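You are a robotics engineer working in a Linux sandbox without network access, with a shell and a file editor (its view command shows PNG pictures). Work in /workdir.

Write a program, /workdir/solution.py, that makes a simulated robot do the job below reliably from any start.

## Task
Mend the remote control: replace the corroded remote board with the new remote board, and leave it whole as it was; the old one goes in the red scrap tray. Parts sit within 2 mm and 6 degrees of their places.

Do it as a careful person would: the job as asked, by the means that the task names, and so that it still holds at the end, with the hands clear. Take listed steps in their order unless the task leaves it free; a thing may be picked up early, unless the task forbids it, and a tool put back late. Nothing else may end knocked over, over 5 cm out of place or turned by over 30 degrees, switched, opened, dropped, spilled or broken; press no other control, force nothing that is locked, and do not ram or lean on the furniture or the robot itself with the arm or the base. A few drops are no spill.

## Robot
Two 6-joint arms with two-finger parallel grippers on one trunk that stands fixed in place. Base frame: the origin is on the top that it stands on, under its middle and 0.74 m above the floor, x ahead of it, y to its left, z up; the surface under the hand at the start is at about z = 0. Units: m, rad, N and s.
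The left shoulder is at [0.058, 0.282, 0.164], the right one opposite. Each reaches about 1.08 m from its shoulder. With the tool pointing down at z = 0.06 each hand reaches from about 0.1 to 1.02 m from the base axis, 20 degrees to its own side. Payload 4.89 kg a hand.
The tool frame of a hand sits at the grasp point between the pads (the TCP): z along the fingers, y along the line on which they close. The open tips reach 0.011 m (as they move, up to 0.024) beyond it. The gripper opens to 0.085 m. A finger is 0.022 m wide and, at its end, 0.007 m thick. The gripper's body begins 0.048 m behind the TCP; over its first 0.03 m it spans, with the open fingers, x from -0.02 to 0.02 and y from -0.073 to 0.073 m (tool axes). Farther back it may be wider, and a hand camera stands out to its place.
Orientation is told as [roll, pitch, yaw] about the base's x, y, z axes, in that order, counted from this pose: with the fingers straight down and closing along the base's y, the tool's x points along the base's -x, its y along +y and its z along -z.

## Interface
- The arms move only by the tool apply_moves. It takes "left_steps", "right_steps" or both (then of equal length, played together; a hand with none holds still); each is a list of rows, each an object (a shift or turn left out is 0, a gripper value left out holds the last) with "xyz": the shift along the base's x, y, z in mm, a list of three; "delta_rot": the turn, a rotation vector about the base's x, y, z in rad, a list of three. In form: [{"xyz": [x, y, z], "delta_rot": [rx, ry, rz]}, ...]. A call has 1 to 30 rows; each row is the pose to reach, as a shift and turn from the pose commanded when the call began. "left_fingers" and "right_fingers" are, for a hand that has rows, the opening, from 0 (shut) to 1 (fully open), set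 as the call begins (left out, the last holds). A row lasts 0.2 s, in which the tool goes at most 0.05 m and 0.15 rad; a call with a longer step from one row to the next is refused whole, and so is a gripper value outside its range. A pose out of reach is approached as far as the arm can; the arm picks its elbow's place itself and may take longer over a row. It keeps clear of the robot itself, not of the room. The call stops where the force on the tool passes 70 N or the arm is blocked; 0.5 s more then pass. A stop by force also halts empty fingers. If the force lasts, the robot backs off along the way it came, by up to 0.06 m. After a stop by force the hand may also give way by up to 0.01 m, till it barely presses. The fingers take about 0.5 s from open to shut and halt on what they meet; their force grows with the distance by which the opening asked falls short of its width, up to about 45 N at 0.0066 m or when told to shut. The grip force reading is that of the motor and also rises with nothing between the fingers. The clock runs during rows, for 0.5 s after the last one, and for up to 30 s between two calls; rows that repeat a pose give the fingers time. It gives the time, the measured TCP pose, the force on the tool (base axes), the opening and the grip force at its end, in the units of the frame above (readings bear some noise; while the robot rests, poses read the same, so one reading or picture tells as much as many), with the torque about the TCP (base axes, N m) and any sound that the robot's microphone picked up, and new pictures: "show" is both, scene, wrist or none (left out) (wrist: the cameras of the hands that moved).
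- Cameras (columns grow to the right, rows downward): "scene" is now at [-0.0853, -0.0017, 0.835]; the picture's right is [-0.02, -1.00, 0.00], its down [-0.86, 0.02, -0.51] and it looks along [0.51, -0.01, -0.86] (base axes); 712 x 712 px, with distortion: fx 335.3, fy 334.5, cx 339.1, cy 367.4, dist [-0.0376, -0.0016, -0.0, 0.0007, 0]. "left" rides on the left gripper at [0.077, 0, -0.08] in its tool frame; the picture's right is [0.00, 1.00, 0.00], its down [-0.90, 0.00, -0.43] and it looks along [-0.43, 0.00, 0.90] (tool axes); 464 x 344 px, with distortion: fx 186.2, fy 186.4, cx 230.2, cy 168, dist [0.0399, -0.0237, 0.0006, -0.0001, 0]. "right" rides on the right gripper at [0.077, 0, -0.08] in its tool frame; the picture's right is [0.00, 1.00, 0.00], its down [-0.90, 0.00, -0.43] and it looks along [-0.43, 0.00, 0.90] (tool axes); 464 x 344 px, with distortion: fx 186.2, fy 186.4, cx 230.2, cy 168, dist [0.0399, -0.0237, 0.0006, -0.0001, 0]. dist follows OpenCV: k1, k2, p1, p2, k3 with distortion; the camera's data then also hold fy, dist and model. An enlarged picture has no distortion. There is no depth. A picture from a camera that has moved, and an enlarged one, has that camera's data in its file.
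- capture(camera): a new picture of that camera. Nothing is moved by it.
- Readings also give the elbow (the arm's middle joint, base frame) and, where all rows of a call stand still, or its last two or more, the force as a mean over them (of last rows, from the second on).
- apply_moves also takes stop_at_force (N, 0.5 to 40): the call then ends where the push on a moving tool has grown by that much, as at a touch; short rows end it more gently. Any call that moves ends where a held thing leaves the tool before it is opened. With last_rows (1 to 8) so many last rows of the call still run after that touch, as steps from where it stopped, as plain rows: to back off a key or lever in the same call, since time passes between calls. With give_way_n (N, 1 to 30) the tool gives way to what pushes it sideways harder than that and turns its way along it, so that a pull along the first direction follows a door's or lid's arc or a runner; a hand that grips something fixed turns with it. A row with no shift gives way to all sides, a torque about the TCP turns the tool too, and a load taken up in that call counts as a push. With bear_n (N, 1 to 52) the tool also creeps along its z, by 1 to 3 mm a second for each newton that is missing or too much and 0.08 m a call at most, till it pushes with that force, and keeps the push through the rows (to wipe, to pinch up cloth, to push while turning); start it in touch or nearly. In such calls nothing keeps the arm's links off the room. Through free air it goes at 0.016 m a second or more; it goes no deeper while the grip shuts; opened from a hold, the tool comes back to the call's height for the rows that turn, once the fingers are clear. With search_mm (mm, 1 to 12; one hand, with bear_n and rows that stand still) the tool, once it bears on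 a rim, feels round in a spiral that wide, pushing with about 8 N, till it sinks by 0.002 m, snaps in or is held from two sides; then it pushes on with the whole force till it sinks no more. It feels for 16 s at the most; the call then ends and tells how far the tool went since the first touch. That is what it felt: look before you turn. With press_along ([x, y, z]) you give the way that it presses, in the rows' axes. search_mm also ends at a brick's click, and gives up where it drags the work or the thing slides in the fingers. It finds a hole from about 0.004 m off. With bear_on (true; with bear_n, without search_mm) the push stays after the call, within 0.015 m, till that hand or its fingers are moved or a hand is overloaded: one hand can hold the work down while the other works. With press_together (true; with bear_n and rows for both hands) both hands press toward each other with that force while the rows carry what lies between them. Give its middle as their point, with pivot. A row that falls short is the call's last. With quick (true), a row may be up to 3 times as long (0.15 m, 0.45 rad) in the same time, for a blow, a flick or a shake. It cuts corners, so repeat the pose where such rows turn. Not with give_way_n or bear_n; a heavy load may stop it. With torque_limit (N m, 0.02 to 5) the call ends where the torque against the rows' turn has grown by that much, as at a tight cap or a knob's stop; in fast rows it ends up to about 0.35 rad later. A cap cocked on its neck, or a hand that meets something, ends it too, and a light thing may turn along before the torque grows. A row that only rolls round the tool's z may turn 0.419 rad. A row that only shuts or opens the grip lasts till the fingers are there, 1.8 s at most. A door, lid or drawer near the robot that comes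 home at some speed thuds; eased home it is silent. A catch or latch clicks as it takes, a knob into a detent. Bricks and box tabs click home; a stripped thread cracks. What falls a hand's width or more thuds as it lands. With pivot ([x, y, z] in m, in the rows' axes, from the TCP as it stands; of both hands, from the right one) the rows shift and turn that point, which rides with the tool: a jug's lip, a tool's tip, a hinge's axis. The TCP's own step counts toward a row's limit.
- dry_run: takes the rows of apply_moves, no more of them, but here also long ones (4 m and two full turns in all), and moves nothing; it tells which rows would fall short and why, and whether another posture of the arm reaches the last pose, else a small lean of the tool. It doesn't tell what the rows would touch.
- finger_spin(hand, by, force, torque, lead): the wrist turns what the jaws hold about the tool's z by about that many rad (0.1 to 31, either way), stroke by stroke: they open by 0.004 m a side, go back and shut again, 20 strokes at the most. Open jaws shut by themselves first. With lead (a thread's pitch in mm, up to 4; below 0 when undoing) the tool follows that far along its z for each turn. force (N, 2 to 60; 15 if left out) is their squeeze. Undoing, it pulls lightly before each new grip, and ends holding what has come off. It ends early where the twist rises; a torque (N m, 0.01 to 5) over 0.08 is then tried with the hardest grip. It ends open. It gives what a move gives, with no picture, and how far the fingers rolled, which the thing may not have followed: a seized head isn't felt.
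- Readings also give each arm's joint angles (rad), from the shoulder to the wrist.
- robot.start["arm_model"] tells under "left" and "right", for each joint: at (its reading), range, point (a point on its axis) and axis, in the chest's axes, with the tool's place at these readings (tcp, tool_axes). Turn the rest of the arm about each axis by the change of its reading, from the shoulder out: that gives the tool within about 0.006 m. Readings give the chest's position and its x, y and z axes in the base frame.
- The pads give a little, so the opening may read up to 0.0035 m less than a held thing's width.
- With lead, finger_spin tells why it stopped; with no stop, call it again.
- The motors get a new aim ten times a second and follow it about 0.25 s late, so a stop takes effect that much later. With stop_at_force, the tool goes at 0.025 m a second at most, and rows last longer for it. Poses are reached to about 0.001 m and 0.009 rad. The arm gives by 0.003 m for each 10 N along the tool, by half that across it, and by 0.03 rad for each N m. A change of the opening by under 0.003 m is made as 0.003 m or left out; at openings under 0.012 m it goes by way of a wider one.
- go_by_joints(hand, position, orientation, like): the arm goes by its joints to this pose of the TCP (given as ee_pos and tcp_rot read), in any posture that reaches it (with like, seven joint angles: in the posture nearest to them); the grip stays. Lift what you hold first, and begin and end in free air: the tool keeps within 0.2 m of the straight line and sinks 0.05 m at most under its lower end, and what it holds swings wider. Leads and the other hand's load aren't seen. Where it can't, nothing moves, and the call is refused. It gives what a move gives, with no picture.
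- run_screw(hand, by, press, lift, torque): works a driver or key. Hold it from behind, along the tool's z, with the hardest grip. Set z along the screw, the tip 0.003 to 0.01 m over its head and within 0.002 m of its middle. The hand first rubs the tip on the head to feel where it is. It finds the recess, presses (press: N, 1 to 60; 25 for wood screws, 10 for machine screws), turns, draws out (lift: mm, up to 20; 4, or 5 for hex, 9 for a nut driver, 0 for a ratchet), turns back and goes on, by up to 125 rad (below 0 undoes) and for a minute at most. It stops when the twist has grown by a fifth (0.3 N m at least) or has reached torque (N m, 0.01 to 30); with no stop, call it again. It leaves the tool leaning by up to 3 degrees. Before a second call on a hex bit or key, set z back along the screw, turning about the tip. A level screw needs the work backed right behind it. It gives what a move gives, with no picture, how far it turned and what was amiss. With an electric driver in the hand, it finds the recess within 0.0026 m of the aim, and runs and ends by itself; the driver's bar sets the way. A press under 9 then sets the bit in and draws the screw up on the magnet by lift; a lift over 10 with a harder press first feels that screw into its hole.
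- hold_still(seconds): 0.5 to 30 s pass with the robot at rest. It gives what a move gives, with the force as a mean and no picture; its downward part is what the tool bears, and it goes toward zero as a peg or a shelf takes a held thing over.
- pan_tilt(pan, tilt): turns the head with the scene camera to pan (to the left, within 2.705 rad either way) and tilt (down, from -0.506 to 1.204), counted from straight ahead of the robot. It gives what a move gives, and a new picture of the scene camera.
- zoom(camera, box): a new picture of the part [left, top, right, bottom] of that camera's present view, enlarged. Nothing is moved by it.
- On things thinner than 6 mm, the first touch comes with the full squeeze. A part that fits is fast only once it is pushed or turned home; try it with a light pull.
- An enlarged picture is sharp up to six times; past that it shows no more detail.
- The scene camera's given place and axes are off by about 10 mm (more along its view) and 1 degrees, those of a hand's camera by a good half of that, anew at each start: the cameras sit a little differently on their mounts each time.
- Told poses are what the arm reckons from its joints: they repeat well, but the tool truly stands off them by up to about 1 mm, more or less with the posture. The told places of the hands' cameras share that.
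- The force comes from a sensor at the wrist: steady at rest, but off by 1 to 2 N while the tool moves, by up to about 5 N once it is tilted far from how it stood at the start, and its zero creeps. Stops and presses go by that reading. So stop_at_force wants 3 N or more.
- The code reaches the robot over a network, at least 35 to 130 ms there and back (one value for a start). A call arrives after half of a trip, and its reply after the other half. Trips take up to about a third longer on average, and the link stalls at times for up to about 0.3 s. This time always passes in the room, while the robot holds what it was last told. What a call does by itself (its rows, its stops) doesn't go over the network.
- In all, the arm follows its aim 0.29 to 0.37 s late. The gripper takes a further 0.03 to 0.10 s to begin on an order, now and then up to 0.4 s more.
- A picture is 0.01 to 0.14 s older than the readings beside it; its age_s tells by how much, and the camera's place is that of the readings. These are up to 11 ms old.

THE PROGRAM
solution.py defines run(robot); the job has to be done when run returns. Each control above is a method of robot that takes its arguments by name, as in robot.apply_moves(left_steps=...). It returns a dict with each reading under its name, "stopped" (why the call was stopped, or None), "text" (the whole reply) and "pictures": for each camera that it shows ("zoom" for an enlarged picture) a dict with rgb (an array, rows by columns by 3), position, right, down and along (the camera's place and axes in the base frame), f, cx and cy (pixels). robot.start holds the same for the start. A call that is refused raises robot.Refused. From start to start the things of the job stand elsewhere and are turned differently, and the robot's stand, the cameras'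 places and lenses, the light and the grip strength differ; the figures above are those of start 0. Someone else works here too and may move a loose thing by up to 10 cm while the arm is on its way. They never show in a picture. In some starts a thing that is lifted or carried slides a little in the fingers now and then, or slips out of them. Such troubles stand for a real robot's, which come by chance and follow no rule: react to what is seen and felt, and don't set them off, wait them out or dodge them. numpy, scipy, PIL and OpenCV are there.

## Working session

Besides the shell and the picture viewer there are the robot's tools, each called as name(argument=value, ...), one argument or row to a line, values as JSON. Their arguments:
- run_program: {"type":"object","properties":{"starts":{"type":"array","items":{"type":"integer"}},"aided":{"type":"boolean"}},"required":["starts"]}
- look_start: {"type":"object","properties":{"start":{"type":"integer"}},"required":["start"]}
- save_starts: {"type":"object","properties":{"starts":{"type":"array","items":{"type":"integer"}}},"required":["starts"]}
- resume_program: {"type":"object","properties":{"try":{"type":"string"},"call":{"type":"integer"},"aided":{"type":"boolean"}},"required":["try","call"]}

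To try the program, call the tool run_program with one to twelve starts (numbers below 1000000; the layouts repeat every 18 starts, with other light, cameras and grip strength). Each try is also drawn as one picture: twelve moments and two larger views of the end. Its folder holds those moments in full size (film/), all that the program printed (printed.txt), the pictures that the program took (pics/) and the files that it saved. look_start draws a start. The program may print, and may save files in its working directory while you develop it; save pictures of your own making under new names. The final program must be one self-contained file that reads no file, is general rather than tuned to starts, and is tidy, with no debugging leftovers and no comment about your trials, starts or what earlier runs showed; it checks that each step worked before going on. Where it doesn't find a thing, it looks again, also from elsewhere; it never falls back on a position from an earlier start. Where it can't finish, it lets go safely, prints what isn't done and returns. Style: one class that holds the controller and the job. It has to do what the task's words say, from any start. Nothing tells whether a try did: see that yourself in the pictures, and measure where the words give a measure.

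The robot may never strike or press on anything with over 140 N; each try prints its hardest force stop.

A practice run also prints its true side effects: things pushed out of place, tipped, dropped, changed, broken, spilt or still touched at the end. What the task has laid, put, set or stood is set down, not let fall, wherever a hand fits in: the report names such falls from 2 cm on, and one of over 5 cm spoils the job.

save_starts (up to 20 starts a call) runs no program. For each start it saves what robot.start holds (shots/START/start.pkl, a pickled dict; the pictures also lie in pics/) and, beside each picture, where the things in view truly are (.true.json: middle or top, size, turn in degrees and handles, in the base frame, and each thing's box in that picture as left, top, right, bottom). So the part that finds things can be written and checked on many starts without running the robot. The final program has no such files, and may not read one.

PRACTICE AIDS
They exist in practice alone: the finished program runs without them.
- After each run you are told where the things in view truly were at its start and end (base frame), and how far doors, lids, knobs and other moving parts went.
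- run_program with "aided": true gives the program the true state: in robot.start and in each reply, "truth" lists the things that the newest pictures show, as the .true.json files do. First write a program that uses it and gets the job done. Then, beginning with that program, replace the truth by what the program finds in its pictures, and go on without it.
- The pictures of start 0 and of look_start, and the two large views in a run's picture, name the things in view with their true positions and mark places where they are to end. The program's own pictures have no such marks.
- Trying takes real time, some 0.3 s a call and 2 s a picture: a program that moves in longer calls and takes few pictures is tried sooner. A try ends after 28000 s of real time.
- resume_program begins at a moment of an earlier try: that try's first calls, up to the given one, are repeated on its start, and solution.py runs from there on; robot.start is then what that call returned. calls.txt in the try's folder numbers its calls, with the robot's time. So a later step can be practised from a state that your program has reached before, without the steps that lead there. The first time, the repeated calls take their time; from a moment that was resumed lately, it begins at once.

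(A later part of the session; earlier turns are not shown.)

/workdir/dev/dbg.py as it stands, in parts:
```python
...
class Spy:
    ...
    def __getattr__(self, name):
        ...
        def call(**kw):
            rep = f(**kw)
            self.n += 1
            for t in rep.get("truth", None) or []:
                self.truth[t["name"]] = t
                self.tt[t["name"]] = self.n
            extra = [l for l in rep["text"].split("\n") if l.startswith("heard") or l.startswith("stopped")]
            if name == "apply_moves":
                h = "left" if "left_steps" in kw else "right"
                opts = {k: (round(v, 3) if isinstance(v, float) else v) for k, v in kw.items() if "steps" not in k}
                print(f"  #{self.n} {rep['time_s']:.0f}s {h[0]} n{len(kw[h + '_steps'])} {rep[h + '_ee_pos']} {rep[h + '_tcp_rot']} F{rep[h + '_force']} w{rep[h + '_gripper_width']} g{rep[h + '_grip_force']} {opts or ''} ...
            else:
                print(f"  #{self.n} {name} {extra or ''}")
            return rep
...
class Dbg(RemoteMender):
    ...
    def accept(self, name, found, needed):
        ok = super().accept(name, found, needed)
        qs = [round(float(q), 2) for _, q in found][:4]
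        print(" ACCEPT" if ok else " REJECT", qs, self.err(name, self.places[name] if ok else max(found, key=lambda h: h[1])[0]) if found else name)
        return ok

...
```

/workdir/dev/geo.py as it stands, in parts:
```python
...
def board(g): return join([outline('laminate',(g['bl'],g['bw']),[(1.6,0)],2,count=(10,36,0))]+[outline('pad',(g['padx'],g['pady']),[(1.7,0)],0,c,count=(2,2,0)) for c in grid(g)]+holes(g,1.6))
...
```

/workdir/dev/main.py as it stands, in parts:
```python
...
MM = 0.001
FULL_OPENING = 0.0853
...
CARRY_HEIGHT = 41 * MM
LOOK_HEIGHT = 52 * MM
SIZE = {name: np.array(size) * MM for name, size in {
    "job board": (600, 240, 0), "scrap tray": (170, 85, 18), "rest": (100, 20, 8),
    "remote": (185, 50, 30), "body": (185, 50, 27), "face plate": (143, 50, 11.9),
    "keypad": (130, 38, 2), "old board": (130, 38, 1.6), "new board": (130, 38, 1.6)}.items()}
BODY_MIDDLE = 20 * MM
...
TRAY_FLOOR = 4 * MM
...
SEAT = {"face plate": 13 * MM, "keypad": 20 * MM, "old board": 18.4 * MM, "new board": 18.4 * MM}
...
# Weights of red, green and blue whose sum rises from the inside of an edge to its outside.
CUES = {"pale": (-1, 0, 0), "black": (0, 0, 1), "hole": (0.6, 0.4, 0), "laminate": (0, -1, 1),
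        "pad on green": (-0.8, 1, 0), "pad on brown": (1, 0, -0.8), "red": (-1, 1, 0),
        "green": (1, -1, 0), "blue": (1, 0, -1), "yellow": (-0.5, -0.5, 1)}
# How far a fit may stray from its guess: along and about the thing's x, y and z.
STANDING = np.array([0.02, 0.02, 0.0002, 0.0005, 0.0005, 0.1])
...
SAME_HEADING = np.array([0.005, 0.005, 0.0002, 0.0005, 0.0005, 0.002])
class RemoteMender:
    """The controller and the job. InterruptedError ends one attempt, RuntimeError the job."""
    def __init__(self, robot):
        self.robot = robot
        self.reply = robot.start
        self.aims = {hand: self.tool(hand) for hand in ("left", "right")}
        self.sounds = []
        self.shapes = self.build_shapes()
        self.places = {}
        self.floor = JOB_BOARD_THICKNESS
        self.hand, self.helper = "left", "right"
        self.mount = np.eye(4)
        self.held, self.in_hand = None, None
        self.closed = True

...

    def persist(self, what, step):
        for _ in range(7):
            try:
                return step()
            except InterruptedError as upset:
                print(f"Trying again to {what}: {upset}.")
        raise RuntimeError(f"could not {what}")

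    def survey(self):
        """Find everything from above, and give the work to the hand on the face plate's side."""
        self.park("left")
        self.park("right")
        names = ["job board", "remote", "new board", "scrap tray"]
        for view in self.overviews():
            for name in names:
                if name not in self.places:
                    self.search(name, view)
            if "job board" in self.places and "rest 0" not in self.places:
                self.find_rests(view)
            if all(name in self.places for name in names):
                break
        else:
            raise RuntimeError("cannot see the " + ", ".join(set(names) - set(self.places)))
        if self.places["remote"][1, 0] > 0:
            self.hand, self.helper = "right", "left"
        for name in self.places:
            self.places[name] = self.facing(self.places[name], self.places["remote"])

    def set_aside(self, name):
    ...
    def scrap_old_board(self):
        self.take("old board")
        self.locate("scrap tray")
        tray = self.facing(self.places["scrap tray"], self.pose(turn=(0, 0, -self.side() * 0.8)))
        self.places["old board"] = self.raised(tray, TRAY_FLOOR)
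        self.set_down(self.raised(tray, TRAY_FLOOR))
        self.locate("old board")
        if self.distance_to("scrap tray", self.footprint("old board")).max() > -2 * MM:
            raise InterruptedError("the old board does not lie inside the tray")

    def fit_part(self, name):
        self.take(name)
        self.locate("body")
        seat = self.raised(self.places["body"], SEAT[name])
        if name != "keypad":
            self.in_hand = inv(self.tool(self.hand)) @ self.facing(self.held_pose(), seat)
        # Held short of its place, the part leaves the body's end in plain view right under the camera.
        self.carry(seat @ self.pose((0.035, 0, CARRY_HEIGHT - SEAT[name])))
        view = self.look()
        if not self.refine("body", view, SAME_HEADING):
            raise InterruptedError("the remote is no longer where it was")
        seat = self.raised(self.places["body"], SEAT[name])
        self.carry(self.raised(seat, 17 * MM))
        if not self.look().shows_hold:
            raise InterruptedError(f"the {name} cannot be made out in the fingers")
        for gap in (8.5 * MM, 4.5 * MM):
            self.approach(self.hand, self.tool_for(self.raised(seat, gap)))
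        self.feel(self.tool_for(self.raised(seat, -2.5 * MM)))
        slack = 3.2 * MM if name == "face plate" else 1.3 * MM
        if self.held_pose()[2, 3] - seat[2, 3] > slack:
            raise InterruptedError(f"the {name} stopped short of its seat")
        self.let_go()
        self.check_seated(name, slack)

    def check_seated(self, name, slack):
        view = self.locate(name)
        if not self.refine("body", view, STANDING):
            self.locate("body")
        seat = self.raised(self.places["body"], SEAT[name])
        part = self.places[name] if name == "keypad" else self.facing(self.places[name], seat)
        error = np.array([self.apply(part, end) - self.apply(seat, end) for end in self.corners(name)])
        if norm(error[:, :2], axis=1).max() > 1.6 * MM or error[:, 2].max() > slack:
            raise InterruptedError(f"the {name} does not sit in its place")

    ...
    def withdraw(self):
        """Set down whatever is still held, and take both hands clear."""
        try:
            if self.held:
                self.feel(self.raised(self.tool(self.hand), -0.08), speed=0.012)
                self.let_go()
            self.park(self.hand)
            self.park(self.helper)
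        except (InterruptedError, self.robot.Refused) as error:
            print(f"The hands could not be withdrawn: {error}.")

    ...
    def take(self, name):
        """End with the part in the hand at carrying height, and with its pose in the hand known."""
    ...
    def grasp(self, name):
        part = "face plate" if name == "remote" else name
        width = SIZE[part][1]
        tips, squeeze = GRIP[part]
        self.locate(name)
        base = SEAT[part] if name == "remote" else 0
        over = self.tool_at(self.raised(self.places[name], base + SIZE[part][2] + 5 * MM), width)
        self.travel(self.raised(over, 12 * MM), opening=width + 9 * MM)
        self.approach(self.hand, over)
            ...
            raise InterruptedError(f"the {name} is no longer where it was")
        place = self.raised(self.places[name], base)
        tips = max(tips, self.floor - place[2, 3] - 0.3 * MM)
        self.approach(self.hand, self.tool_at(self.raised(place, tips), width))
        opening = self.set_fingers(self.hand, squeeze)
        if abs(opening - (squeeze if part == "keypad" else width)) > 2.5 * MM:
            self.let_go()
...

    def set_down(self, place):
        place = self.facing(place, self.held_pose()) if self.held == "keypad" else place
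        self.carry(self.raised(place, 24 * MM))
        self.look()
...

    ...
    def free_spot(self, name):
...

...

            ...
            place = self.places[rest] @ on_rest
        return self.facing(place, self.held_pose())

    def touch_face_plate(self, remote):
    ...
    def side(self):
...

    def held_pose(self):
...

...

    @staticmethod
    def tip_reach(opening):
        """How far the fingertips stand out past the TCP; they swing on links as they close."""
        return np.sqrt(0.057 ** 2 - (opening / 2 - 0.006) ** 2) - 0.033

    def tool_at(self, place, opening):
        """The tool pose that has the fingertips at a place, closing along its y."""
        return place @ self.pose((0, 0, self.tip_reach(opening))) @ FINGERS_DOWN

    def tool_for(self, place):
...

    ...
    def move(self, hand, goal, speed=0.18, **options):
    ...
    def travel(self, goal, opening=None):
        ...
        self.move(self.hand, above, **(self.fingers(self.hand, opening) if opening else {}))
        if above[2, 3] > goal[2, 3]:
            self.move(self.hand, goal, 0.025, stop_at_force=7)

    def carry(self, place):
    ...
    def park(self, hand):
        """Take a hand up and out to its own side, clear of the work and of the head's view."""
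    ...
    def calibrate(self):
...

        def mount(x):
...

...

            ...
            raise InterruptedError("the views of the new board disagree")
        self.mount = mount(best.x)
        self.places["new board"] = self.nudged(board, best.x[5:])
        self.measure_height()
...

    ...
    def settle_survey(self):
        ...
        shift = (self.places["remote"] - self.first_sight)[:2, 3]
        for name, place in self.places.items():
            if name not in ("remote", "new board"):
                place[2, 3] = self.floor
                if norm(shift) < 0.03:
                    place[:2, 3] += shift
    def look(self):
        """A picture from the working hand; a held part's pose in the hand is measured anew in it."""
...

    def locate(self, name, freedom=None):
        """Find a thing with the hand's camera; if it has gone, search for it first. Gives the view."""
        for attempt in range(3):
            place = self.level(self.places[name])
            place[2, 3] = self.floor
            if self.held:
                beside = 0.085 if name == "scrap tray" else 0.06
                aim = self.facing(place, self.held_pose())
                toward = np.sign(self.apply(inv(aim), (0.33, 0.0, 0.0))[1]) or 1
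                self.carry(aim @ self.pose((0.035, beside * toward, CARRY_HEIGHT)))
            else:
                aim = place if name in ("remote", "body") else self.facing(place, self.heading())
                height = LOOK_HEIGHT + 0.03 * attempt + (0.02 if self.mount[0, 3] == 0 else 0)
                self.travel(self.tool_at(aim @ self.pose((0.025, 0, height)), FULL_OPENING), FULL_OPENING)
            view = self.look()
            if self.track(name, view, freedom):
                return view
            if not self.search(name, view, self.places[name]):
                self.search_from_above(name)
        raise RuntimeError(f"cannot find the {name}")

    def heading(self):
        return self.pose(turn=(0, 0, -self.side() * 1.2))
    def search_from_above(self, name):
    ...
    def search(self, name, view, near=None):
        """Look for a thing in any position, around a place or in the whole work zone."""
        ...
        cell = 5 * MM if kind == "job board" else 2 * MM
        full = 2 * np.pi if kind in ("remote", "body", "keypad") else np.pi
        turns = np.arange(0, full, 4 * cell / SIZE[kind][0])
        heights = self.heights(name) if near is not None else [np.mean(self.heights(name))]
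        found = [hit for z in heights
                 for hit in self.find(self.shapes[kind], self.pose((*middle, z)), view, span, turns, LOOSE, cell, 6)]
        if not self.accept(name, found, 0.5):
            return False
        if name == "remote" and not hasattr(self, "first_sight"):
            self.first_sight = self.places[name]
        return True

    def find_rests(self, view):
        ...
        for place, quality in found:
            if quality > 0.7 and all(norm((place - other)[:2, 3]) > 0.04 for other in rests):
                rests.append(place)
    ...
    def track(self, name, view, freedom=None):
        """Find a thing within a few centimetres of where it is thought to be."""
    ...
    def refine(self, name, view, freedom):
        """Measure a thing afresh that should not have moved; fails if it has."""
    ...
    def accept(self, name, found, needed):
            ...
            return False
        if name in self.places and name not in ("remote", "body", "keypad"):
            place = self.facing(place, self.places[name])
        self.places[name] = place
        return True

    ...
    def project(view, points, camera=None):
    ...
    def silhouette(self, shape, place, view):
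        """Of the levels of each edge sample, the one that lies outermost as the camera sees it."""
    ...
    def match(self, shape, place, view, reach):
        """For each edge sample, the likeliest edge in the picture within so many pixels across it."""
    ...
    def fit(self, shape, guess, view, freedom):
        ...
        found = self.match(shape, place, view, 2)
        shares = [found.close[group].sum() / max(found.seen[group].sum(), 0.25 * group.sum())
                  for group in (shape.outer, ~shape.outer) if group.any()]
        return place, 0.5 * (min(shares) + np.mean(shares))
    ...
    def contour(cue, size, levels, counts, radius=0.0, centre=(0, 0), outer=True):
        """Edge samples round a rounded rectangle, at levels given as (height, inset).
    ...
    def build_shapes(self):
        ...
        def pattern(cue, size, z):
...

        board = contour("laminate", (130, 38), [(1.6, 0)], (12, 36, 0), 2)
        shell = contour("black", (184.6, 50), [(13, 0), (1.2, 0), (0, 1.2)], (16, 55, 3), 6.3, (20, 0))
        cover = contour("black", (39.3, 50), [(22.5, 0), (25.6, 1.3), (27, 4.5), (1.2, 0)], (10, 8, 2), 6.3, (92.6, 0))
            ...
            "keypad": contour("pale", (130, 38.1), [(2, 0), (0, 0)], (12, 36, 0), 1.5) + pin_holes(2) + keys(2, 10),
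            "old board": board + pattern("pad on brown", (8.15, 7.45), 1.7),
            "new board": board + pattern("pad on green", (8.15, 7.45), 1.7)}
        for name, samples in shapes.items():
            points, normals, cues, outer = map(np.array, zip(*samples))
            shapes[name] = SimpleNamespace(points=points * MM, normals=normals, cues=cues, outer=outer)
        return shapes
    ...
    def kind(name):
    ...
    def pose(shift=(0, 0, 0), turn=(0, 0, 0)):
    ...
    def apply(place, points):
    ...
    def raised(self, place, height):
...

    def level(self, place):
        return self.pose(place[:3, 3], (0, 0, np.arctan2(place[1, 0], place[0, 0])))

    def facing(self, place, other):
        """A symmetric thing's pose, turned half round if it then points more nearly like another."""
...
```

View /workdir/runs/014_start1/film.png

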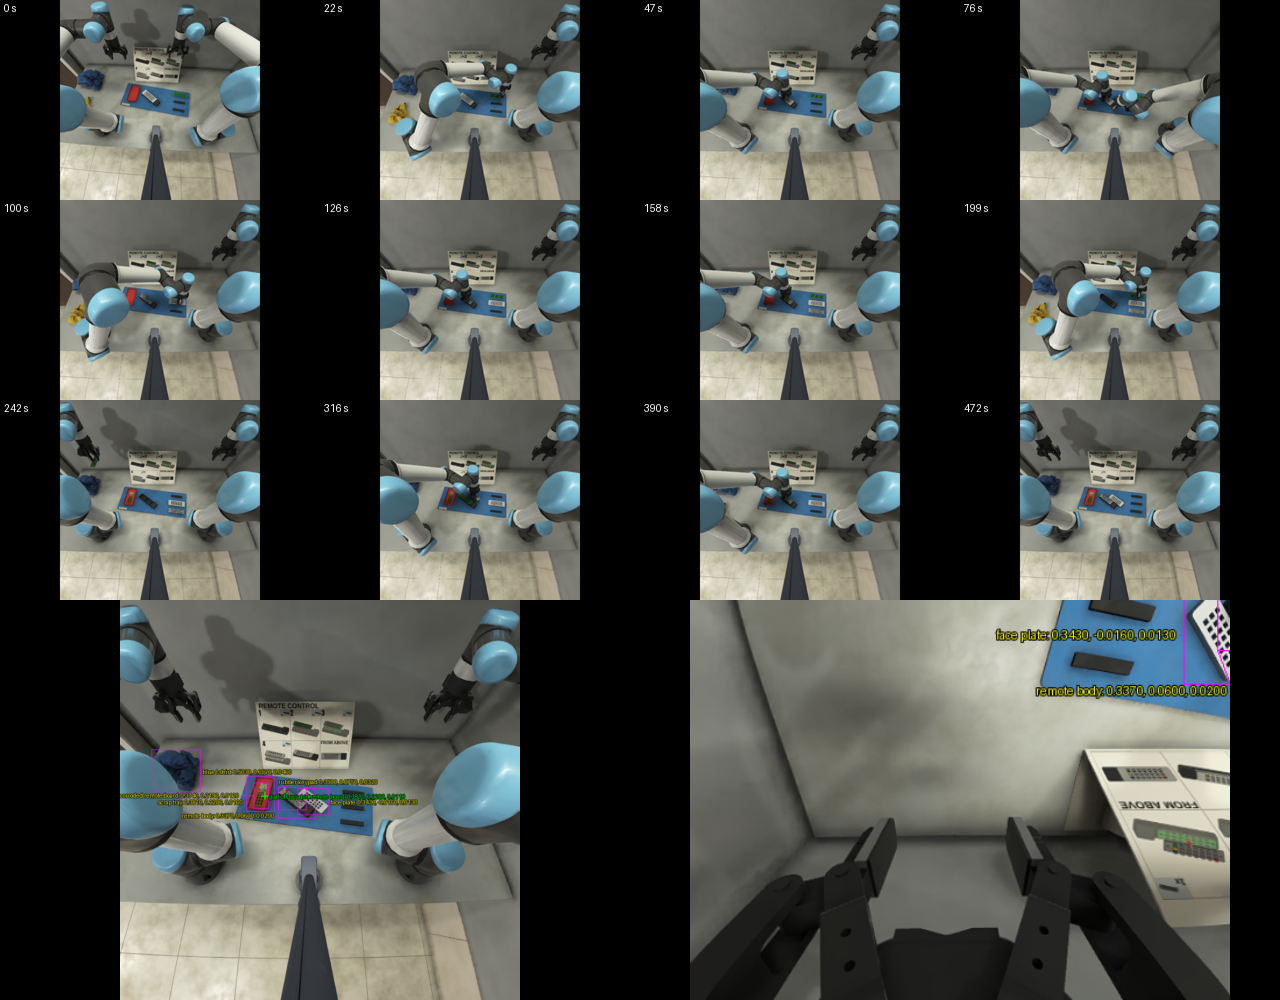

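```bash
cd /workdir && python3 - <<'EOF'
d=open('/workdir/dev/dbg.py').read()
d=d.replace('''    def persist(self''','''    def look(self, *a, **k):
        import pickle, copy
        state = copy.deepcopy({k: getattr(self, k) for k in ("places", "held", "in_hand", "mount", "floor", "hand", "aims")})
        try:
            return super().look(*a, **k)
        finally:
            rep = self.robot.last_shown
            pickle.dump((state, rep, dict(self.robot.truth)), open(f"look{self.robot.shown_n:03d}.pkl", "wb"))

    def persist(self''',1)
d=d.replace('''            extra = [''','''            if kw.get("show"):
                self.last_shown, self.shown_n = rep, self.n
            extra = [''',1)
d=d.replace("TN = {","np.set_printoptions(suppress=True, linewidth=200)\nTN = {",1)
open('/workdir/dev/dbg.py','w').write(d)
EOF
cat > dev/replay.py <<'EOF'
import sys,pickle,glob,copy; sys.path.insert(0,'/workdir/dev')
from main import *
np.set_printoptions(suppress=True, linewidth=200)
TN = {"remote": "remote body", "body": "remote body", "face plate": "face plate", "keypad": "rubber keypad",
      "old board": "corroded remote board", "new board": "new remote board", "scrap tray": "scrap tray", "job board": "job board"}
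class Fake:
    def __init__(s,rep): s.start=rep
    def apply_moves(s,**k): return s.start
def path(run,n): return glob.glob(f'/workdir/runs/{run:03d}_*/look{n:03d}.pkl')[0]
def load(run,n=None):
    state,rep,truth=pickle.load(open(path(run,n) if n is not None else run,'rb'))
    m=RemoteMender(Fake(rep))
    for k,v in state.items(): setattr(m,k,v)
    v=m.look(); m.truth=truth
    return m,v
def err(m,name,place):
    t=m.truth.get(TN.get(name,''))
    if not t: return np.round(place[:3,3]*1000,1)
    c=m.apply(place,(BODY_MIDDLE if name in('remote','body') else 0,0,0))
    return np.round(np.r_[(c[:2]-t['centre'][:2])*1000,(c[2]-t['foot_top_z'][0])*1000,(np.degrees(np.arctan2(place[1,0],place[0,0]))-t['yaw']+45)%90-45],1)
def overlay(m,v,items,S=2,gamma=0.7,crop=None):
    im=cv2.resize(np.clip(255*(v.image/255)**gamma,0,255).astype(np.uint8),None,fx=S,fy=S,interpolation=cv2.INTER_CUBIC)
    for name,place in items:
        sh=m.shapes[m.kind(name)]
        f=m.match(sh,place,v,2); px=m.project(v,m.apply(place,m.silhouette(sh,place,v)))
        for p,se,cl in zip(px,f.seen,f.close):
            cv2.circle(im,tuple(np.round((p+0.5)*S-0.5).astype(int)),1,(0,255,0) if cl else (255,0,0) if se else (255,255,0),-1)
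    if crop: im=im[crop[1]*S:crop[3]*S,crop[0]*S:crop[2]*S]
    return im
def save(ims,cols=3,out='/workdir/pics/s.png'):
    h=max(i.shape[0] for i in ims); w=max(i.shape[1] for i in ims)
    W=np.zeros((h*((len(ims)+cols-1)//cols),w*min(cols,len(ims)),3),np.uint8)
    for k,i in enumerate(ims): W[k//cols*h:k//cols*h+i.shape[0],k%cols*w:k%cols*w+i.shape[1]]=i
    cv2.imwrite(out,W[...,::-1])
EOF
cat dev/main.py dev/dbg.py > solution.py; grep -n -A6 "===== fit the keypad" runs/014_start1/printed.txt | cut -c1-220
```

```text
242:===== fit the keypad
243-  #165 273s l n19 [0.3439, 0.0666, 0.0688] [0.024, -0.033, 2.483] F[0.1, -0.2, 0.1] w0.0848 g0.1 {'left_fingers': 1.0} 
244-  #166 274s l n1 [0.3439, 0.0666, 0.0688] [0.024, -0.033, 2.483] F[0.3, 0.0, 0.0] w0.0848 g0.1 {'show': 'wrist'} 
245- REJECT [0.0, 0.0, 0.0] keypad at [ 211.9 -151.4   14.9] yaw -101.7 tilt 0.0 | ERR xy [-25.1  32.6] z -0.1 yaw -2.7 (tilt 0, age 0)
246- REJECT [0.0, 0.0, 0.0] keypad at [ 242.1 -159.1    6.7] yaw -94.5 tilt 0.0 | ERR xy [ 5.1 24.9] z -8.3 yaw 4.5 (tilt 0, age 0)
247- REJECT [0.0, 0.0, 0.0] keypad at [ 210.9 -151.2   14.7] yaw -103.1 tilt 0.0 | ERR xy [-26.1  32.8] z -0.3 yaw -4.1 (tilt 0, age 0)
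248- REJECT [0.0, 0.0, 0.0] keypad at [ 210.9 -151.2   25.1] yaw -103.1 tilt 0.0 | ERR xy [-26.1  32.8] z 10.1 yaw -4.1 (tilt 0, age 0)
```

run_program(
  starts=[1],
  aided=true,
)

```text
start 1: the program ran to its end; ended at 264 s after 157 calls; force stops 0; side effects: none; picture: runs/015_start1/film.png
truly, at the start (base frame, m): remote body middle [0.338, 0.059, 0.02], turned -130.0 degrees; new remote board middle [0.386, -0.205, 0.016], turned -98.0 degrees; rubber keypad middle [0.351, 0.075, 0.032], turned -130.0 degrees; face plate middle [0.351, 0.075, 0.026], turned -130.0 degrees; red scrap tray top [0.381, 0.22, 0.011], turned 82.0 degrees; remote control leaflet middle [0.625, 0.015, 0.133], turned -90.0 degrees; scrap tray middle [0.381, 0.22, 0.016], turned -98.0 degrees; job board middle [0.341, 0.014, 0.008], turned -98.0 degrees
truly, at the end (base frame, m): remote body middle [0.336, 0.061, 0.02], turned -129.0 degrees; new remote board middle [0.419, 0.063, 0.008], turned -131.0 degrees; rubber keypad middle [0.237, -0.184, 0.02], turned -98.0 degrees; face plate middle [0.311, -0.194, 0.013], turned -98.0 degrees; corroded remote board middle [0.374, 0.221, 0.012], turned -9.0 degrees; red scrap tray top [0.381, 0.22, 0.011], turned 82.0 degrees; blue t-shirt middle [0.503, 0.652, 0.046], its own corners (two of the hem, then the upper outer ends) [[0.461, 0.553, 0.002], [0.479, 0.585, 0.001], [0.543, 0.555, 0.03], [0.529, 0.555, 0.004]], the middle of its top edge [0.525, 0.71, 0.079], 13% lying open; scrap tray middle [0.381, 0.22, 0.016], turned -98.0 degrees
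5, 0.0682] [0.064, 0.0, -2.276] F[0.2, 0.3, 0.2] w0.038 g18.9  
  #147 241s l n2 [0.37, 0.0094, 0.0681] [0.064, 0.0, -2.276] F[0.3, 0.2, 0.0] w0.038 g19.0 {'stop_at_force': 7} 
  #148 242s l n1 [0.3701, 0.0094, 0.0682] [0.064, 0.0, -2.276] F[0.1, 0.1, 0.2] w0.038 g18.5 {'show': 'wrist'} 
 HOLD [ 0.3 -0.5 20.  64.9 -0.7  2.9] new board at [370.9   9.1  48.2] yaw -130.6 tilt 0.1 | ERR xy [-1.1  0.1] z -0.8 yaw -0.6 (tilt 0, age 0)
 REJECT [0.55, 0.54, 0.48] body at [360.1  84.5   6.8] yaw 51.1 tilt 0.0 | ERR xy [34.7 40. ] z -0.2 yaw 2.1 (tilt 0, age 0)
 REJECT [0.55, 0.54, 0.48] body at [360.1  84.5   6.8] yaw 51.1 tilt 0.0 | ERR xy [34.7 40. ] z -0.2 yaw 2.1 (tilt 0, age 0)
 ACCEPT [0.88, 0.83, 0.66, 0.66] body at [395.2 128.7  -1.9] yaw 49.0 tilt 0.2 | ERR xy [70.4 83.8] z -8.9 yaw 0.0 (tilt 0, age 0)
  #149 244s l n3 [0.4171, 0.0627, 0.0684] [0.059, 0.0, -2.285] F[-0.2, -1.5, -0.5] w0.038 g19.3  
  #150 246s l n2 [0.4172, 0.0625, 0.0685] [0.059, 0.0, -2.285] F[-0.5, -1.3, -0.5] w0.038 g19.3 {'stop_at_force': 7} 
  #151 247s l n1 [0.4172, 0.0626, 0.0685] [0.059, 0.0, -2.285] F[-0.4, -1.3, -0.7] w0.038 g19.0 {'show': 'wrist'} 
 HOLD [ 0.  -0.7 20.1 63.5 -2.6  1.9] new board at [417.6  62.3  48.4] yaw -131.0 tilt 0.3 | ERR xy [-1.4 -0.7] z -0.6 yaw -0.0 (tilt 1, age 0)
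 REJECT [0.38, 0.34, 0.22] body at [397.3 124.3   6.8] yaw 48.9 tilt 0.0 | ERR xy [72.4 79.4] z -0.2 yaw -0.1 (tilt 0, age 0)
 REJECT [0.38, 0.34, 0.22] body at [397.3 124.3   6.8] yaw 48.9 tilt 0.0 | ERR xy [72.4 79.4] z -0.2 yaw -0.1 (tilt 0, age 0)
 ACCEPT [0.67, 0.41, 0.32, 0.2] body at [349.1  75.5   5.9] yaw -134.9 tilt 0.2 | ERR xy [-3.   1.4] z -1.0 yaw -3.9 (tilt 0, age 0)
Stopped: cannot find the body.
Not done: fit the new board; fit the keypad; fit the face plate; snap the face plate home
  #152 252s l n30 [0.417, 0.0627, 0.0309] [0.059, 0.0, -2.285] F[0.8, -0.9, 0.4] w0.038 g18.9 {'stop_at_force': 4} ['stopped in row 19 (left hand): the force on the tool changed by as muc']
  #153 254s l n4 [0.417, 0.0627, 0.0308] [0.059, 0.0, -2.285] F[0.2, -0.5, -0.1] w0.046 g0.0 {'left_fingers': np.float64(0.539)} 
  #154 256s l n6 [0.417, 0.0627, 0.0684] [0.059, 0.0, -2.285] F[0.3, -0.8, -0.4] w0.046 g0.1  
  #155 257s l n6 [0.4165, 0.0627, 0.2184] [0.059, 0.0, -2.285] F[0.1, -0.2, -0.3] w0.046 g0.0  
  #156 262s l n21 [0.5002, 0.42, 0.3401] [0.001, 0.004, -0.002] F[0.1, -0.2, -0.5] w0.046 g0.0  
  #157 264s r n2 [0.5, -0.4496, 0.3398] [0.002, 0.003, -0.003] F[-1.1, 0.7, -0.6] w0.0664 g0.1
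```

```bash
cd /workdir && ls runs/015_start1/*.pkl | xargs -n1 basename | tr '\n' ' '; grep -B1 -A3 "show" runs/015_start1/printed.txt | grep -v "^  #.*n[2-9]" | cut -c1-130 | sed -n '/old board/,$p' | grep -v "^--" | head -50
```

```text
look008.pkl look011.pkl look014.pkl look017.pkl look020.pkl look022.pkl look028.pkl look030.pkl look033.pkl look046.pkl look048.pkl look051.pkl look058.pkl look060.pkl look068.pkl look072.pkl look074.pkl look078.pkl look084.pkl look086.pkl look090.pkl look094.pkl look096.pkl look099.pkl look105.pkl look107.pkl look111.pkl look115.pkl look118.pkl look121.pkl look122.pkl look125.pkl look128.pkl look129.pkl look132.pkl look135.pkl look138.pkl look141.pkl look142.pkl look145.pkl look148.pkl look151.pkl ===== put the old board in the scrap tray
  #86 148s l n1 [0.3334, 0.0545, 0.0691] [-0.007, 0.0, -2.274] F[-0.2, -0.2, -0.4] w0.0852 g0.0 {'show': 'wrist'} 
 ACCEPT [0.74, 0.67, 0.61] old board at [349.9  74.5  24.2] yaw -130.8 tilt 1.5 | ERR xy [-1.1 -0.5] z -0.8 yaw 0.2 (tilt 0, age 0
  #90 153s l n1 [0.3506, 0.0751, 0.0535] [-0.007, -0.028, -2.285] F[0.2, -0.1, 0.2] w0.0472 g0.0 {'show': 'wrist'} 
 ACCEPT [0.83, 0.7, 0.7] old board at [349.8  74.5  24.9] yaw -130.8 tilt 0.9 | ERR xy [-1.2 -0.5] z -0.1 yaw 0.2 (tilt 0, age 0)
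  #94 159s l n1 [0.3503, 0.0752, 0.0685] [0.005, -0.019, -2.286] F[-0.1, -0.3, -0.5] w0.038 g17.4 {'show': 'wrist'} 
 HOLD [-0.3 -0.5 21.8  4.  17.2 -1.3] old board at [349.6  74.9  46.7] yaw -130.9 tilt 0.1 | ERR xy [-1.4 -0.1] z -0.3 yaw 0.1 (ti
  #95 162s l n10 [0.3366, 0.1437, 0.0697] [0.0, -0.016, 2.995] F[-0.4, -0.4, -0.4] w0.038 g17.3  
  #96 163s l n1 [0.3366, 0.1437, 0.0696] [0.0, -0.016, 2.993] F[-0.3, -0.5, -0.4] w0.038 g16.7 {'show': 'wrist'} 
 HOLD [ 0.5  1.  21.7  4.  15.3 -1.2] old board at [336.6 142.7  47.9] yaw 171.6 tilt 0.2 | ERR xy [-0.4 -0.3] z -0.1 yaw -0.4 (ti
 ACCEPT [0.92, 0.88, 0.74] scrap tray at [373.3 219.5   6.7] yaw 171.4 tilt 0.0 | ERR xy [-7.7 -0.5] z -0.3 yaw -0.6 (tilt 0, age 
  #99 172s l n1 [0.3731, 0.2184, 0.0569] [0.005, -0.012, -0.152] F[0.7, 0.0, -0.7] w0.038 g17.5 {'show': 'wrist'} 
 HOLD [ 1.5 -1.4 21.4  4.9 13.2 -0.5] old board at [371.7 217.3  35.5] yaw -8.7 tilt 0.1 | ERR xy [-1.3 -1.7] z -0.5 yaw 0.3 (tilt
  #101 178s l n13 [0.3743, 0.2204, 0.0337] [0.004, -0.012, -0.152] F[0.3, 0.1, 0.7] w0.038 g17.0 {'stop_at_force': 4} ['stopped in
  #105 183s l n1 [0.3976, 0.2151, 0.0694] [0.004, -0.003, -0.152] F[-0.1, -0.5, -0.3] w0.0852 g0.1 {'show': 'wrist'} 
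 ACCEPT [0.63, 0.59, 0.55] old board at [373.  219.6  10.3] yaw -8.6 tilt 0.1 | ERR xy [-1.  -1.4] z -0.7 yaw 0.4 (tilt 0, age 0)
===== fit the new board
  #106 187s l n15 [0.381, -0.2301, 0.0693] [-0.002, 0.0, -1.717] F[0.0, -0.3, 0.2] w0.0852 g0.2 {'left_fingers': 1.0} 
  #107 188s l n1 [0.3809, -0.2301, 0.0692] [-0.002, 0.0, -1.717] F[-0.2, -0.2, 0.2] w0.0852 g0.0 {'show': 'wrist'} 
 ACCEPT [0.98, 0.73, 0.71] new board at [ 384.5 -205.3   14.1] yaw -98.3 tilt 0.6 | ERR xy [-1.5 -0.3] z -0.9 yaw -0.3 (tilt 0, ag
  #111 194s l n1 [0.3844, -0.2053, 0.043] [0.009, -0.007, -1.717] F[0.3, -0.3, 0.1] w0.0472 g0.0 {'show': 'wrist'} 
 ACCEPT [1.0, 0.85, 0.71] new board at [ 384.3 -205.2   14.2] yaw -98.4 tilt 0.7 | ERR xy [-1.7 -0.2] z -0.8 yaw -0.4 (tilt 0, age
  #115 200s l n1 [0.3844, -0.2054, 0.0686] [0.009, -0.007, -1.717] F[-0.2, -0.3, -0.7] w0.038 g18.9 {'show': 'wrist'} 
 HOLD [ 0.2 -1.1 20.4 46.9 -7.1  2.4] new board at [ 383.5 -205.2   48.2] yaw -98.5 tilt 2.3 | ERR xy [-1.5 -0.2] z 0.2 yaw -0.5 (
  #118 204s l n1 [0.3722, 0.0078, 0.0684] [0.045, 0.005, -2.276] F[0.0, -0.6, 0.0] w0.038 g19.3 {'show': 'wrist'} 
 HOLD [ 0.3 -0.2 19.8 60.1 -3.5  1.7] new board at [373.    7.7  48.6] yaw -130.5 tilt 0.9 | ERR xy [-1.  -0.3] z 0.6 yaw -0.5 (ti
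 ACCEPT [0.61, 0.59, 0.57] body at [348.4  69.6   6.8] yaw -129.2 tilt 0.0 | ERR xy [-2.2 -5.9] z -0.2 yaw 1.8 (tilt 0, age 0)
  #121 208s l n1 [0.3253, 0.0423, 0.0676] [0.06, 0.004, -2.25] F[0.4, -0.4, -0.6] w0.038 g19.3 {'show': 'wrist'} 
 HOLD [ 0.5 -0.4 20.2 61.2 -1.5  2.6] new board at [326.3  42.3  47.4] yaw -129.1 tilt 0.2 | ERR xy [-0.7  0.3] z 0.4 yaw -0.1 (ti
Trying again to fit the new board: the remote is no longer where it was.
  #122 209s l n1 [0.3253, 0.0423, 0.0676] [0.06, 0.004, -2.25] F[0.4, -0.6, -0.8] w0.038 g19.4 {'show': 'wrist'} 
 HOLD [ 0.6 -0.4 20.1 64.  -0.6  2.5] new board at [326.3  42.3  47.5] yaw -129.1 tilt 0.3 | ERR xy [-0.7  0.3] z 0.5 yaw -0.1 (ti
  #125 213s l n1 [0.3719, 0.0048, 0.0683] [0.063, -0.002, -2.25] F[-0.2, 0.1, -0.8] w0.038 g18.9 {'show': 'wrist'} 
 HOLD [ 0.1 -0.5 20.1 62.6 -2.   2.8] new board at [372.6   4.4  48.2] yaw -129.1 tilt 0.2 | ERR xy [-1.4 -0.6] z -0.8 yaw -0.1 (t
 ACCEPT [0.71, 0.64, 0.46] body at [348.8  68.    6.8] yaw -130.9 tilt 0.0 | ERR xy [-2.3 -7.1] z -0.2 yaw 0.1 (tilt 0, age 0)
  #128 217s l n1 [0.3254, 0.0422, 0.0684] [0.064, 0.004, -2.285] F[0.3, -0.5, -0.3] w0.038 g19.2 {'show': 'wrist'} 
 HOLD [ 0.2 -0.3 20.  60.9 -0.8  1.6] new board at [326.4  41.8  48.5] yaw -131.0 tilt 0.3 | ERR xy [-0.6 -0.2] z -0.5 yaw -0.0 (t
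Trying again to fit the new board: the remote is no longer where it was.
  #129 218s l n1 [0.3254, 0.0422, 0.0684] [0.064, 0.004, -2.285] F[0.2, -0.6, -0.2] w0.038 g19.1 {'show': 'wrist'} 
 HOLD [ 0.2 -0.3 19.9 60.6 -1.   1.7] new board at [326.3  41.8  48.5] yaw -131.0 tilt 0.3 | ERR xy [-0.7 -0.2] z -0.5 yaw -0.0 (t
  #132 221s l n1 [0.3703, 0.0024, 0.0681] [0.065, -0.002, -2.285] F[0.3, -0.1, -0.1] w0.038 g18.8 {'show': 'wrist'} 
 HOLD [ 0.4 -0.2 20.1 63.1 -0.1  2. ] new board at [371.4   2.   48. ] yaw -131.0 tilt 0.2 | ERR xy [-0.6 -0. ] z 0.0 yaw -0.0 (ti
 REJECT [0.58, 0.56, 0.44] body at [340.9  60.4   6.8] yaw -128.9 tilt 0.0 | ERR xy [ -9.7 -15.1] z -0.2 yaw 2.1 (tilt 0, age 0)
 REJECT [0.58, 0.56, 0.44] body at [340.9  60.4   6.8] yaw -128.9 tilt 0.0 | ERR xy [ -9.7 -15.1] z -0.2 yaw 2.1 (tilt 0, age 0)
  #135 226s l n1 [0.3958, 0.039, 0.068] [0.065, 0.0, -2.276] F[-0.2, -0.7, -0.2] w0.038 g18.9 {'show': 'wrist'} 
 HOLD [ 0.3 -0.4 19.9 65.4 -2.7  2.4] new board at [396.7  38.6  48.1] yaw -130.5 tilt 0.2 | ERR xy [-0.3 -0.4] z 0.1 yaw -0.5 (ti
 REJECT [0.55, 0.48, 0.32] body at [363.6  87.1   6.8] yaw 51.6 tilt 0.0 | ERR xy [38.  42.8] z -0.2 yaw 2.6 (tilt 0, age 0)
 REJECT [0.55, 0.48, 0.32] body at [363.6  87.1   6.8] yaw 51.6 tilt 0.0 | ERR xy [38.  42.8] z -0.2 yaw 2.6 (tilt 0, age 0)
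  #138 230s l n1 [0.3725, 0.0115, 0.0679] [0.065, 0.0, -2.276] F[0.4, -0.6, -0.1] w0.038 g18.8 {'show': 'wrist'} 
 HOLD [ 0.5 -0.2 20.2 67.  -2.7  2.8] new board at [373.7  11.2  47.8] yaw -130.6 tilt 0.2 | ERR xy [-1.3  0.2] z -0.2 yaw -0.6 (t
```

```bash
cd /workdir && cat > dev/t1.py <<'EOF'
from replay import *
m0,_=load(15,115); body=m0.places['body']
ims=[]
for n,names in ((86,['old board','body']),(96,['scrap tray']),(105,['old board','scrap tray']),(118,['body']),(121,['body'])):
    m,v=load(15,n); m.places['body']=body
    for k in names:
        if k!='body': m.track(k,v)
    ims.append(overlay(m,v,[(k,m.places[k]) for k in names],crop=(100,0,380,310)))
save(ims)
EOF
python3 dev/t1.py
```

```text
(no output)
```

View /workdir/pics/s.png

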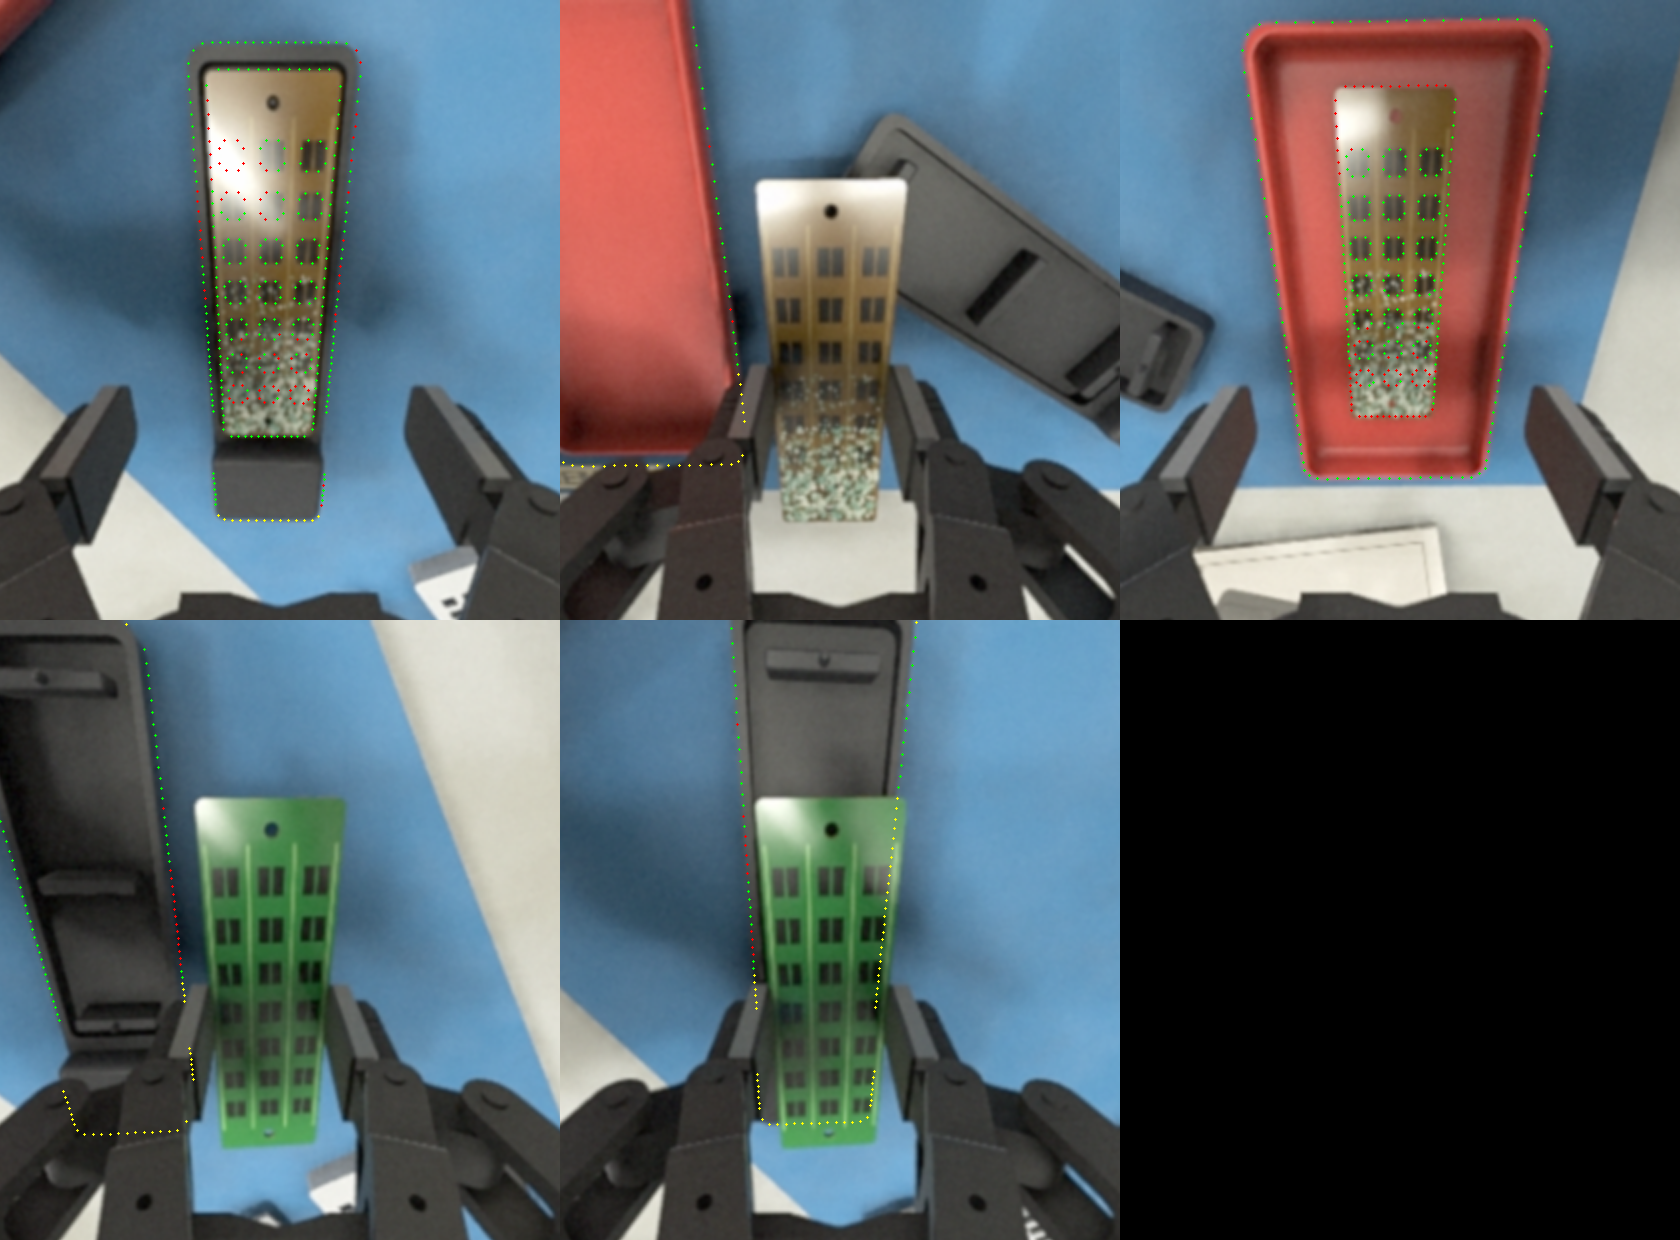

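```bash
cd /workdir && python3 - <<'EOF'
s=open('/workdir/dev/main.py').read()
def rep(a,b):
    global s
    assert s.count(a)>=1,a
    s=s.replace(a,b)
def between(a,b,new):
    global s
    i=s.index(a); j=s.index(b,i)
    s=s[:i]+new+s[j:]
between("CUES = {","# How far a fit",'''CUES = {"pale": (-1, 0, 0), "black": (-0.9, 0, 1.3), "hole": (0.6, 0.4, 0),
        "old board": (-0.15, -1, 0.45), "new board": (0, -1, 0.75),
        "pad on green": (-0.8, 1, 0), "pad on brown": (1, 0, -0.8), "red": (-1, 1, 0),
        "green": (1, -1, 0), "blue": (1, 0, -1), "yellow": (-0.5, -0.5, 1)}
''')
rep('''        board = contour("laminate", (130, 38), [(1.6, 0)], (12, 36, 0), 2)
''','''        def board(name, pads):
            return contour(name, (130, 38), [(1.6, 0)], (12, 36, 0), 2) + pattern(pads, (8.15, 7.45), 1.7)

''')
rep('''board + pattern("pad on brown", (8.15, 7.45), 1.7)''','''board("old board", "pad on brown")''')
rep('''board + pattern("pad on green", (8.15, 7.45), 1.7)''','''board("new board", "pad on green")''')
rep('''            shapes[name] = SimpleNamespace(points=points * MM, normals=normals, cues=cues, outer=outer)''',
'''            ends = np.abs(normals[:, 0]) > 0.3
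            groups = [group for group in (outer & ends, outer & ~ends, ~outer) if group.any()]
            shapes[name] = SimpleNamespace(points=points * MM, normals=normals, cues=cues, groups=groups)''')
rep('''0.25 * group.sum())
                  for group in (shape.outer, ~shape.outer) if group.any()]''','''0.25 * group.sum()) for group in shape.groups]''')
between("    def fit_part(","        self.carry(self.raised(seat, 17",'''    def fit_part(self, name):
        if self.held is None:
            self.locate("body")
        self.take(name)
        if not self.sight_body():
            self.locate("body")
            if not self.sight_body():
                raise InterruptedError("the remote is no longer where it was")
        seat = self.raised(self.places["body"], SEAT[name])
''')
rep('''    def check_seated(''','''    def sight_body(self):
        """Held a little past its place, the load leaves the body's end in view right under the camera."""
        self.carry(self.places["body"] @ self.pose((0.022, 0, CARRY_HEIGHT)))
        return self.refine("body", self.look(), SAME_HEADING)

    def check_seated(''')
rep('''        tray = self.facing(self.places["scrap tray"], self.pose(turn=(0, 0, -self.side() * 0.8)))
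        self.places["old board"] = self.raised(tray, TRAY_FLOOR)
        self.set_down(self.raised(tray, TRAY_FLOOR))''','''        self.set_down(self.raised(self.places["scrap tray"], TRAY_FLOOR))''')
rep('''        place = self.facing(place, self.held_pose()) if self.held == "keypad" else place
''','')
rep("        return self.facing(place, self.held_pose())\n","        return place\n")
rep('''        for name in self.places:
            self.places[name] = self.facing(self.places[name], self.places["remote"])
''','''        for name, place in self.places.items():
            self.accept(name, [(place, 1)], 0)
        self.first_sight = self.places["remote"]
''')
rep('''        if name in self.places and name not in ("remote", "body", "keypad"):
            place = self.facing(place, self.places[name])
        self.places[name] = place
''','''        self.places[name] = place if name in ("remote", "body", "keypad") else self.facing(place, self.heading())
''')
between("    def locate(","    def heading(",'''    def locate(self, name, freedom=None):
        """Find a thing with the hand's camera; if it has gone, search for it first. Gives the view."""
        for attempt in range(5):
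            place = self.level(self.places[name])
            place[2, 3] = self.floor
            if self.held:
                toward = np.sign(self.apply(inv(place), self.places["job board"][:3, 3])[1]) or 1
                beside = (SIZE[self.kind(name)][1] / 2 + 0.042) * toward * (-1) ** attempt
                self.carry(place @ self.pose((0.008, beside, CARRY_HEIGHT)))
            else:
                height = LOOK_HEIGHT + 0.02 * (attempt + (not self.calibrated))
                self.travel(self.tool_at(place @ self.pose((0.02, 0, height)), FULL_OPENING), FULL_OPENING)
            view = self.look()
            if self.track(name, view, freedom):
                return view
            if not self.search(name, view, self.places[name]) and attempt >= bool(self.held):
                self.search_from_above(name)
        raise RuntimeError(f"cannot find the {name}")

''')
rep('''        self.park(self.hand)
        if not any(''','''        if self.held:
            aside = self.level(self.places["body" if name == "scrap tray" else "scrap tray"])
            self.carry(self.raised(aside, CARRY_HEIGHT))
        else:
            self.park(self.hand)
        if not any(''')
rep('''        full = 2 * np.pi if kind in ("remote", "body", "keypad") else np.pi
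        turns = np.arange(0, full, 4 * cell / SIZE[kind][0])
''','''        half = np.pi if kind in ("remote", "keypad") else np.pi / 2
        turns = np.arange(-half, half, 4 * cell / SIZE[kind][0]) + self.yaw(self.places.get(name, np.eye(4)))
''')
rep('''        if not self.accept(name, found, 0.5):
            return False
        if name == "remote" and not hasattr(self, "first_sight"):
            self.first_sight = self.places[name]
        return True
''','''        return self.accept(name, found, 0.5)
''')
rep('''    def level(self, place):
        return self.pose(place[:3, 3], (0, 0, np.arctan2(place[1, 0], place[0, 0])))
''','''    @staticmethod
    def yaw(place):
        return np.arctan2(place[1, 0], place[0, 0])

    def level(self, place):
        return self.pose(place[:3, 3], (0, 0, self.yaw(place)))
''')
rep('''        self.mount = np.eye(4)
        self.held''','''        self.mount, self.calibrated = np.eye(4), False
        self.held''')
rep('''        self.mount = np.eye(4)
        self.locate("new board")''','''        self.mount, self.calibrated = np.eye(4), False
        self.locate("new board")''')
rep('''        self.mount = mount(best.x)
''','''        self.mount, self.calibrated = mount(best.x), True
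''')
rep('''        place = self.raised(self.places[name], base)
        tips =''','''        place = self.raised(self.places[name], base)
        if place[2, 2] > np.cos(0.04):
            place = self.level(place)
        tips =''')
rep('''        if above[2, 3] > goal[2, 3]:''','''        if above[2, 3] > goal[2, 3] + MM:''')
rep('''            self.move(self.hand, goal, 0.025, stop_at_force=7)
''','''            self.move(self.hand, goal, 0.025, stop_at_force=7)
''')
rep('''if quality > 0.7 and all(norm((place - other)[:2, 3]) > 0.04 for other in rests):''','''if quality > 0.7 and all(norm((place - other)[:2, 3]) > 0.04 for other in rests):''')
rep("if norm(shift) < 0.03:","if norm(shift) < 0.04:")
open('/workdir/dev/main.py','w').write(s)
d=open('/workdir/dev/dbg.py').read()
d=d.replace('''"hand", "aims")''','''"hand", "aims", "calibrated")''')
d=d.replace("round(v, 3) if","round(float(v), 3) if")
d=d.replace('''        ok = super().accept(name, found, needed)
''','''        ok = super().accept(name, found, needed)
        if not needed:
            return ok
''')
open('/workdir/dev/dbg.py','w').write(d)
EOF
cat dev/main.py dev/dbg.py > solution.py; cat > dev/lg.sh <<'EOF'
#!/bin/bash
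# condensed log
f=$(ls -d /workdir/runs/$(printf %03d $1)_*)/printed.txt
awk '/^  #/{n=$1; if ($0 ~ /heard|stopped/ && $0 !~ /stop_at_force.: 4/) print substr($0,1,230); next}{print n, $0}' $f | sed -e 's/ at \[[^]]*\] yaw [-0-9.]*//' -e 's/, age [0-9]*//' -e 's/  */ /g' | cut -c1-${2:-200}
EOF
chmod +x dev/lg.sh
```

```text
(no output)
```

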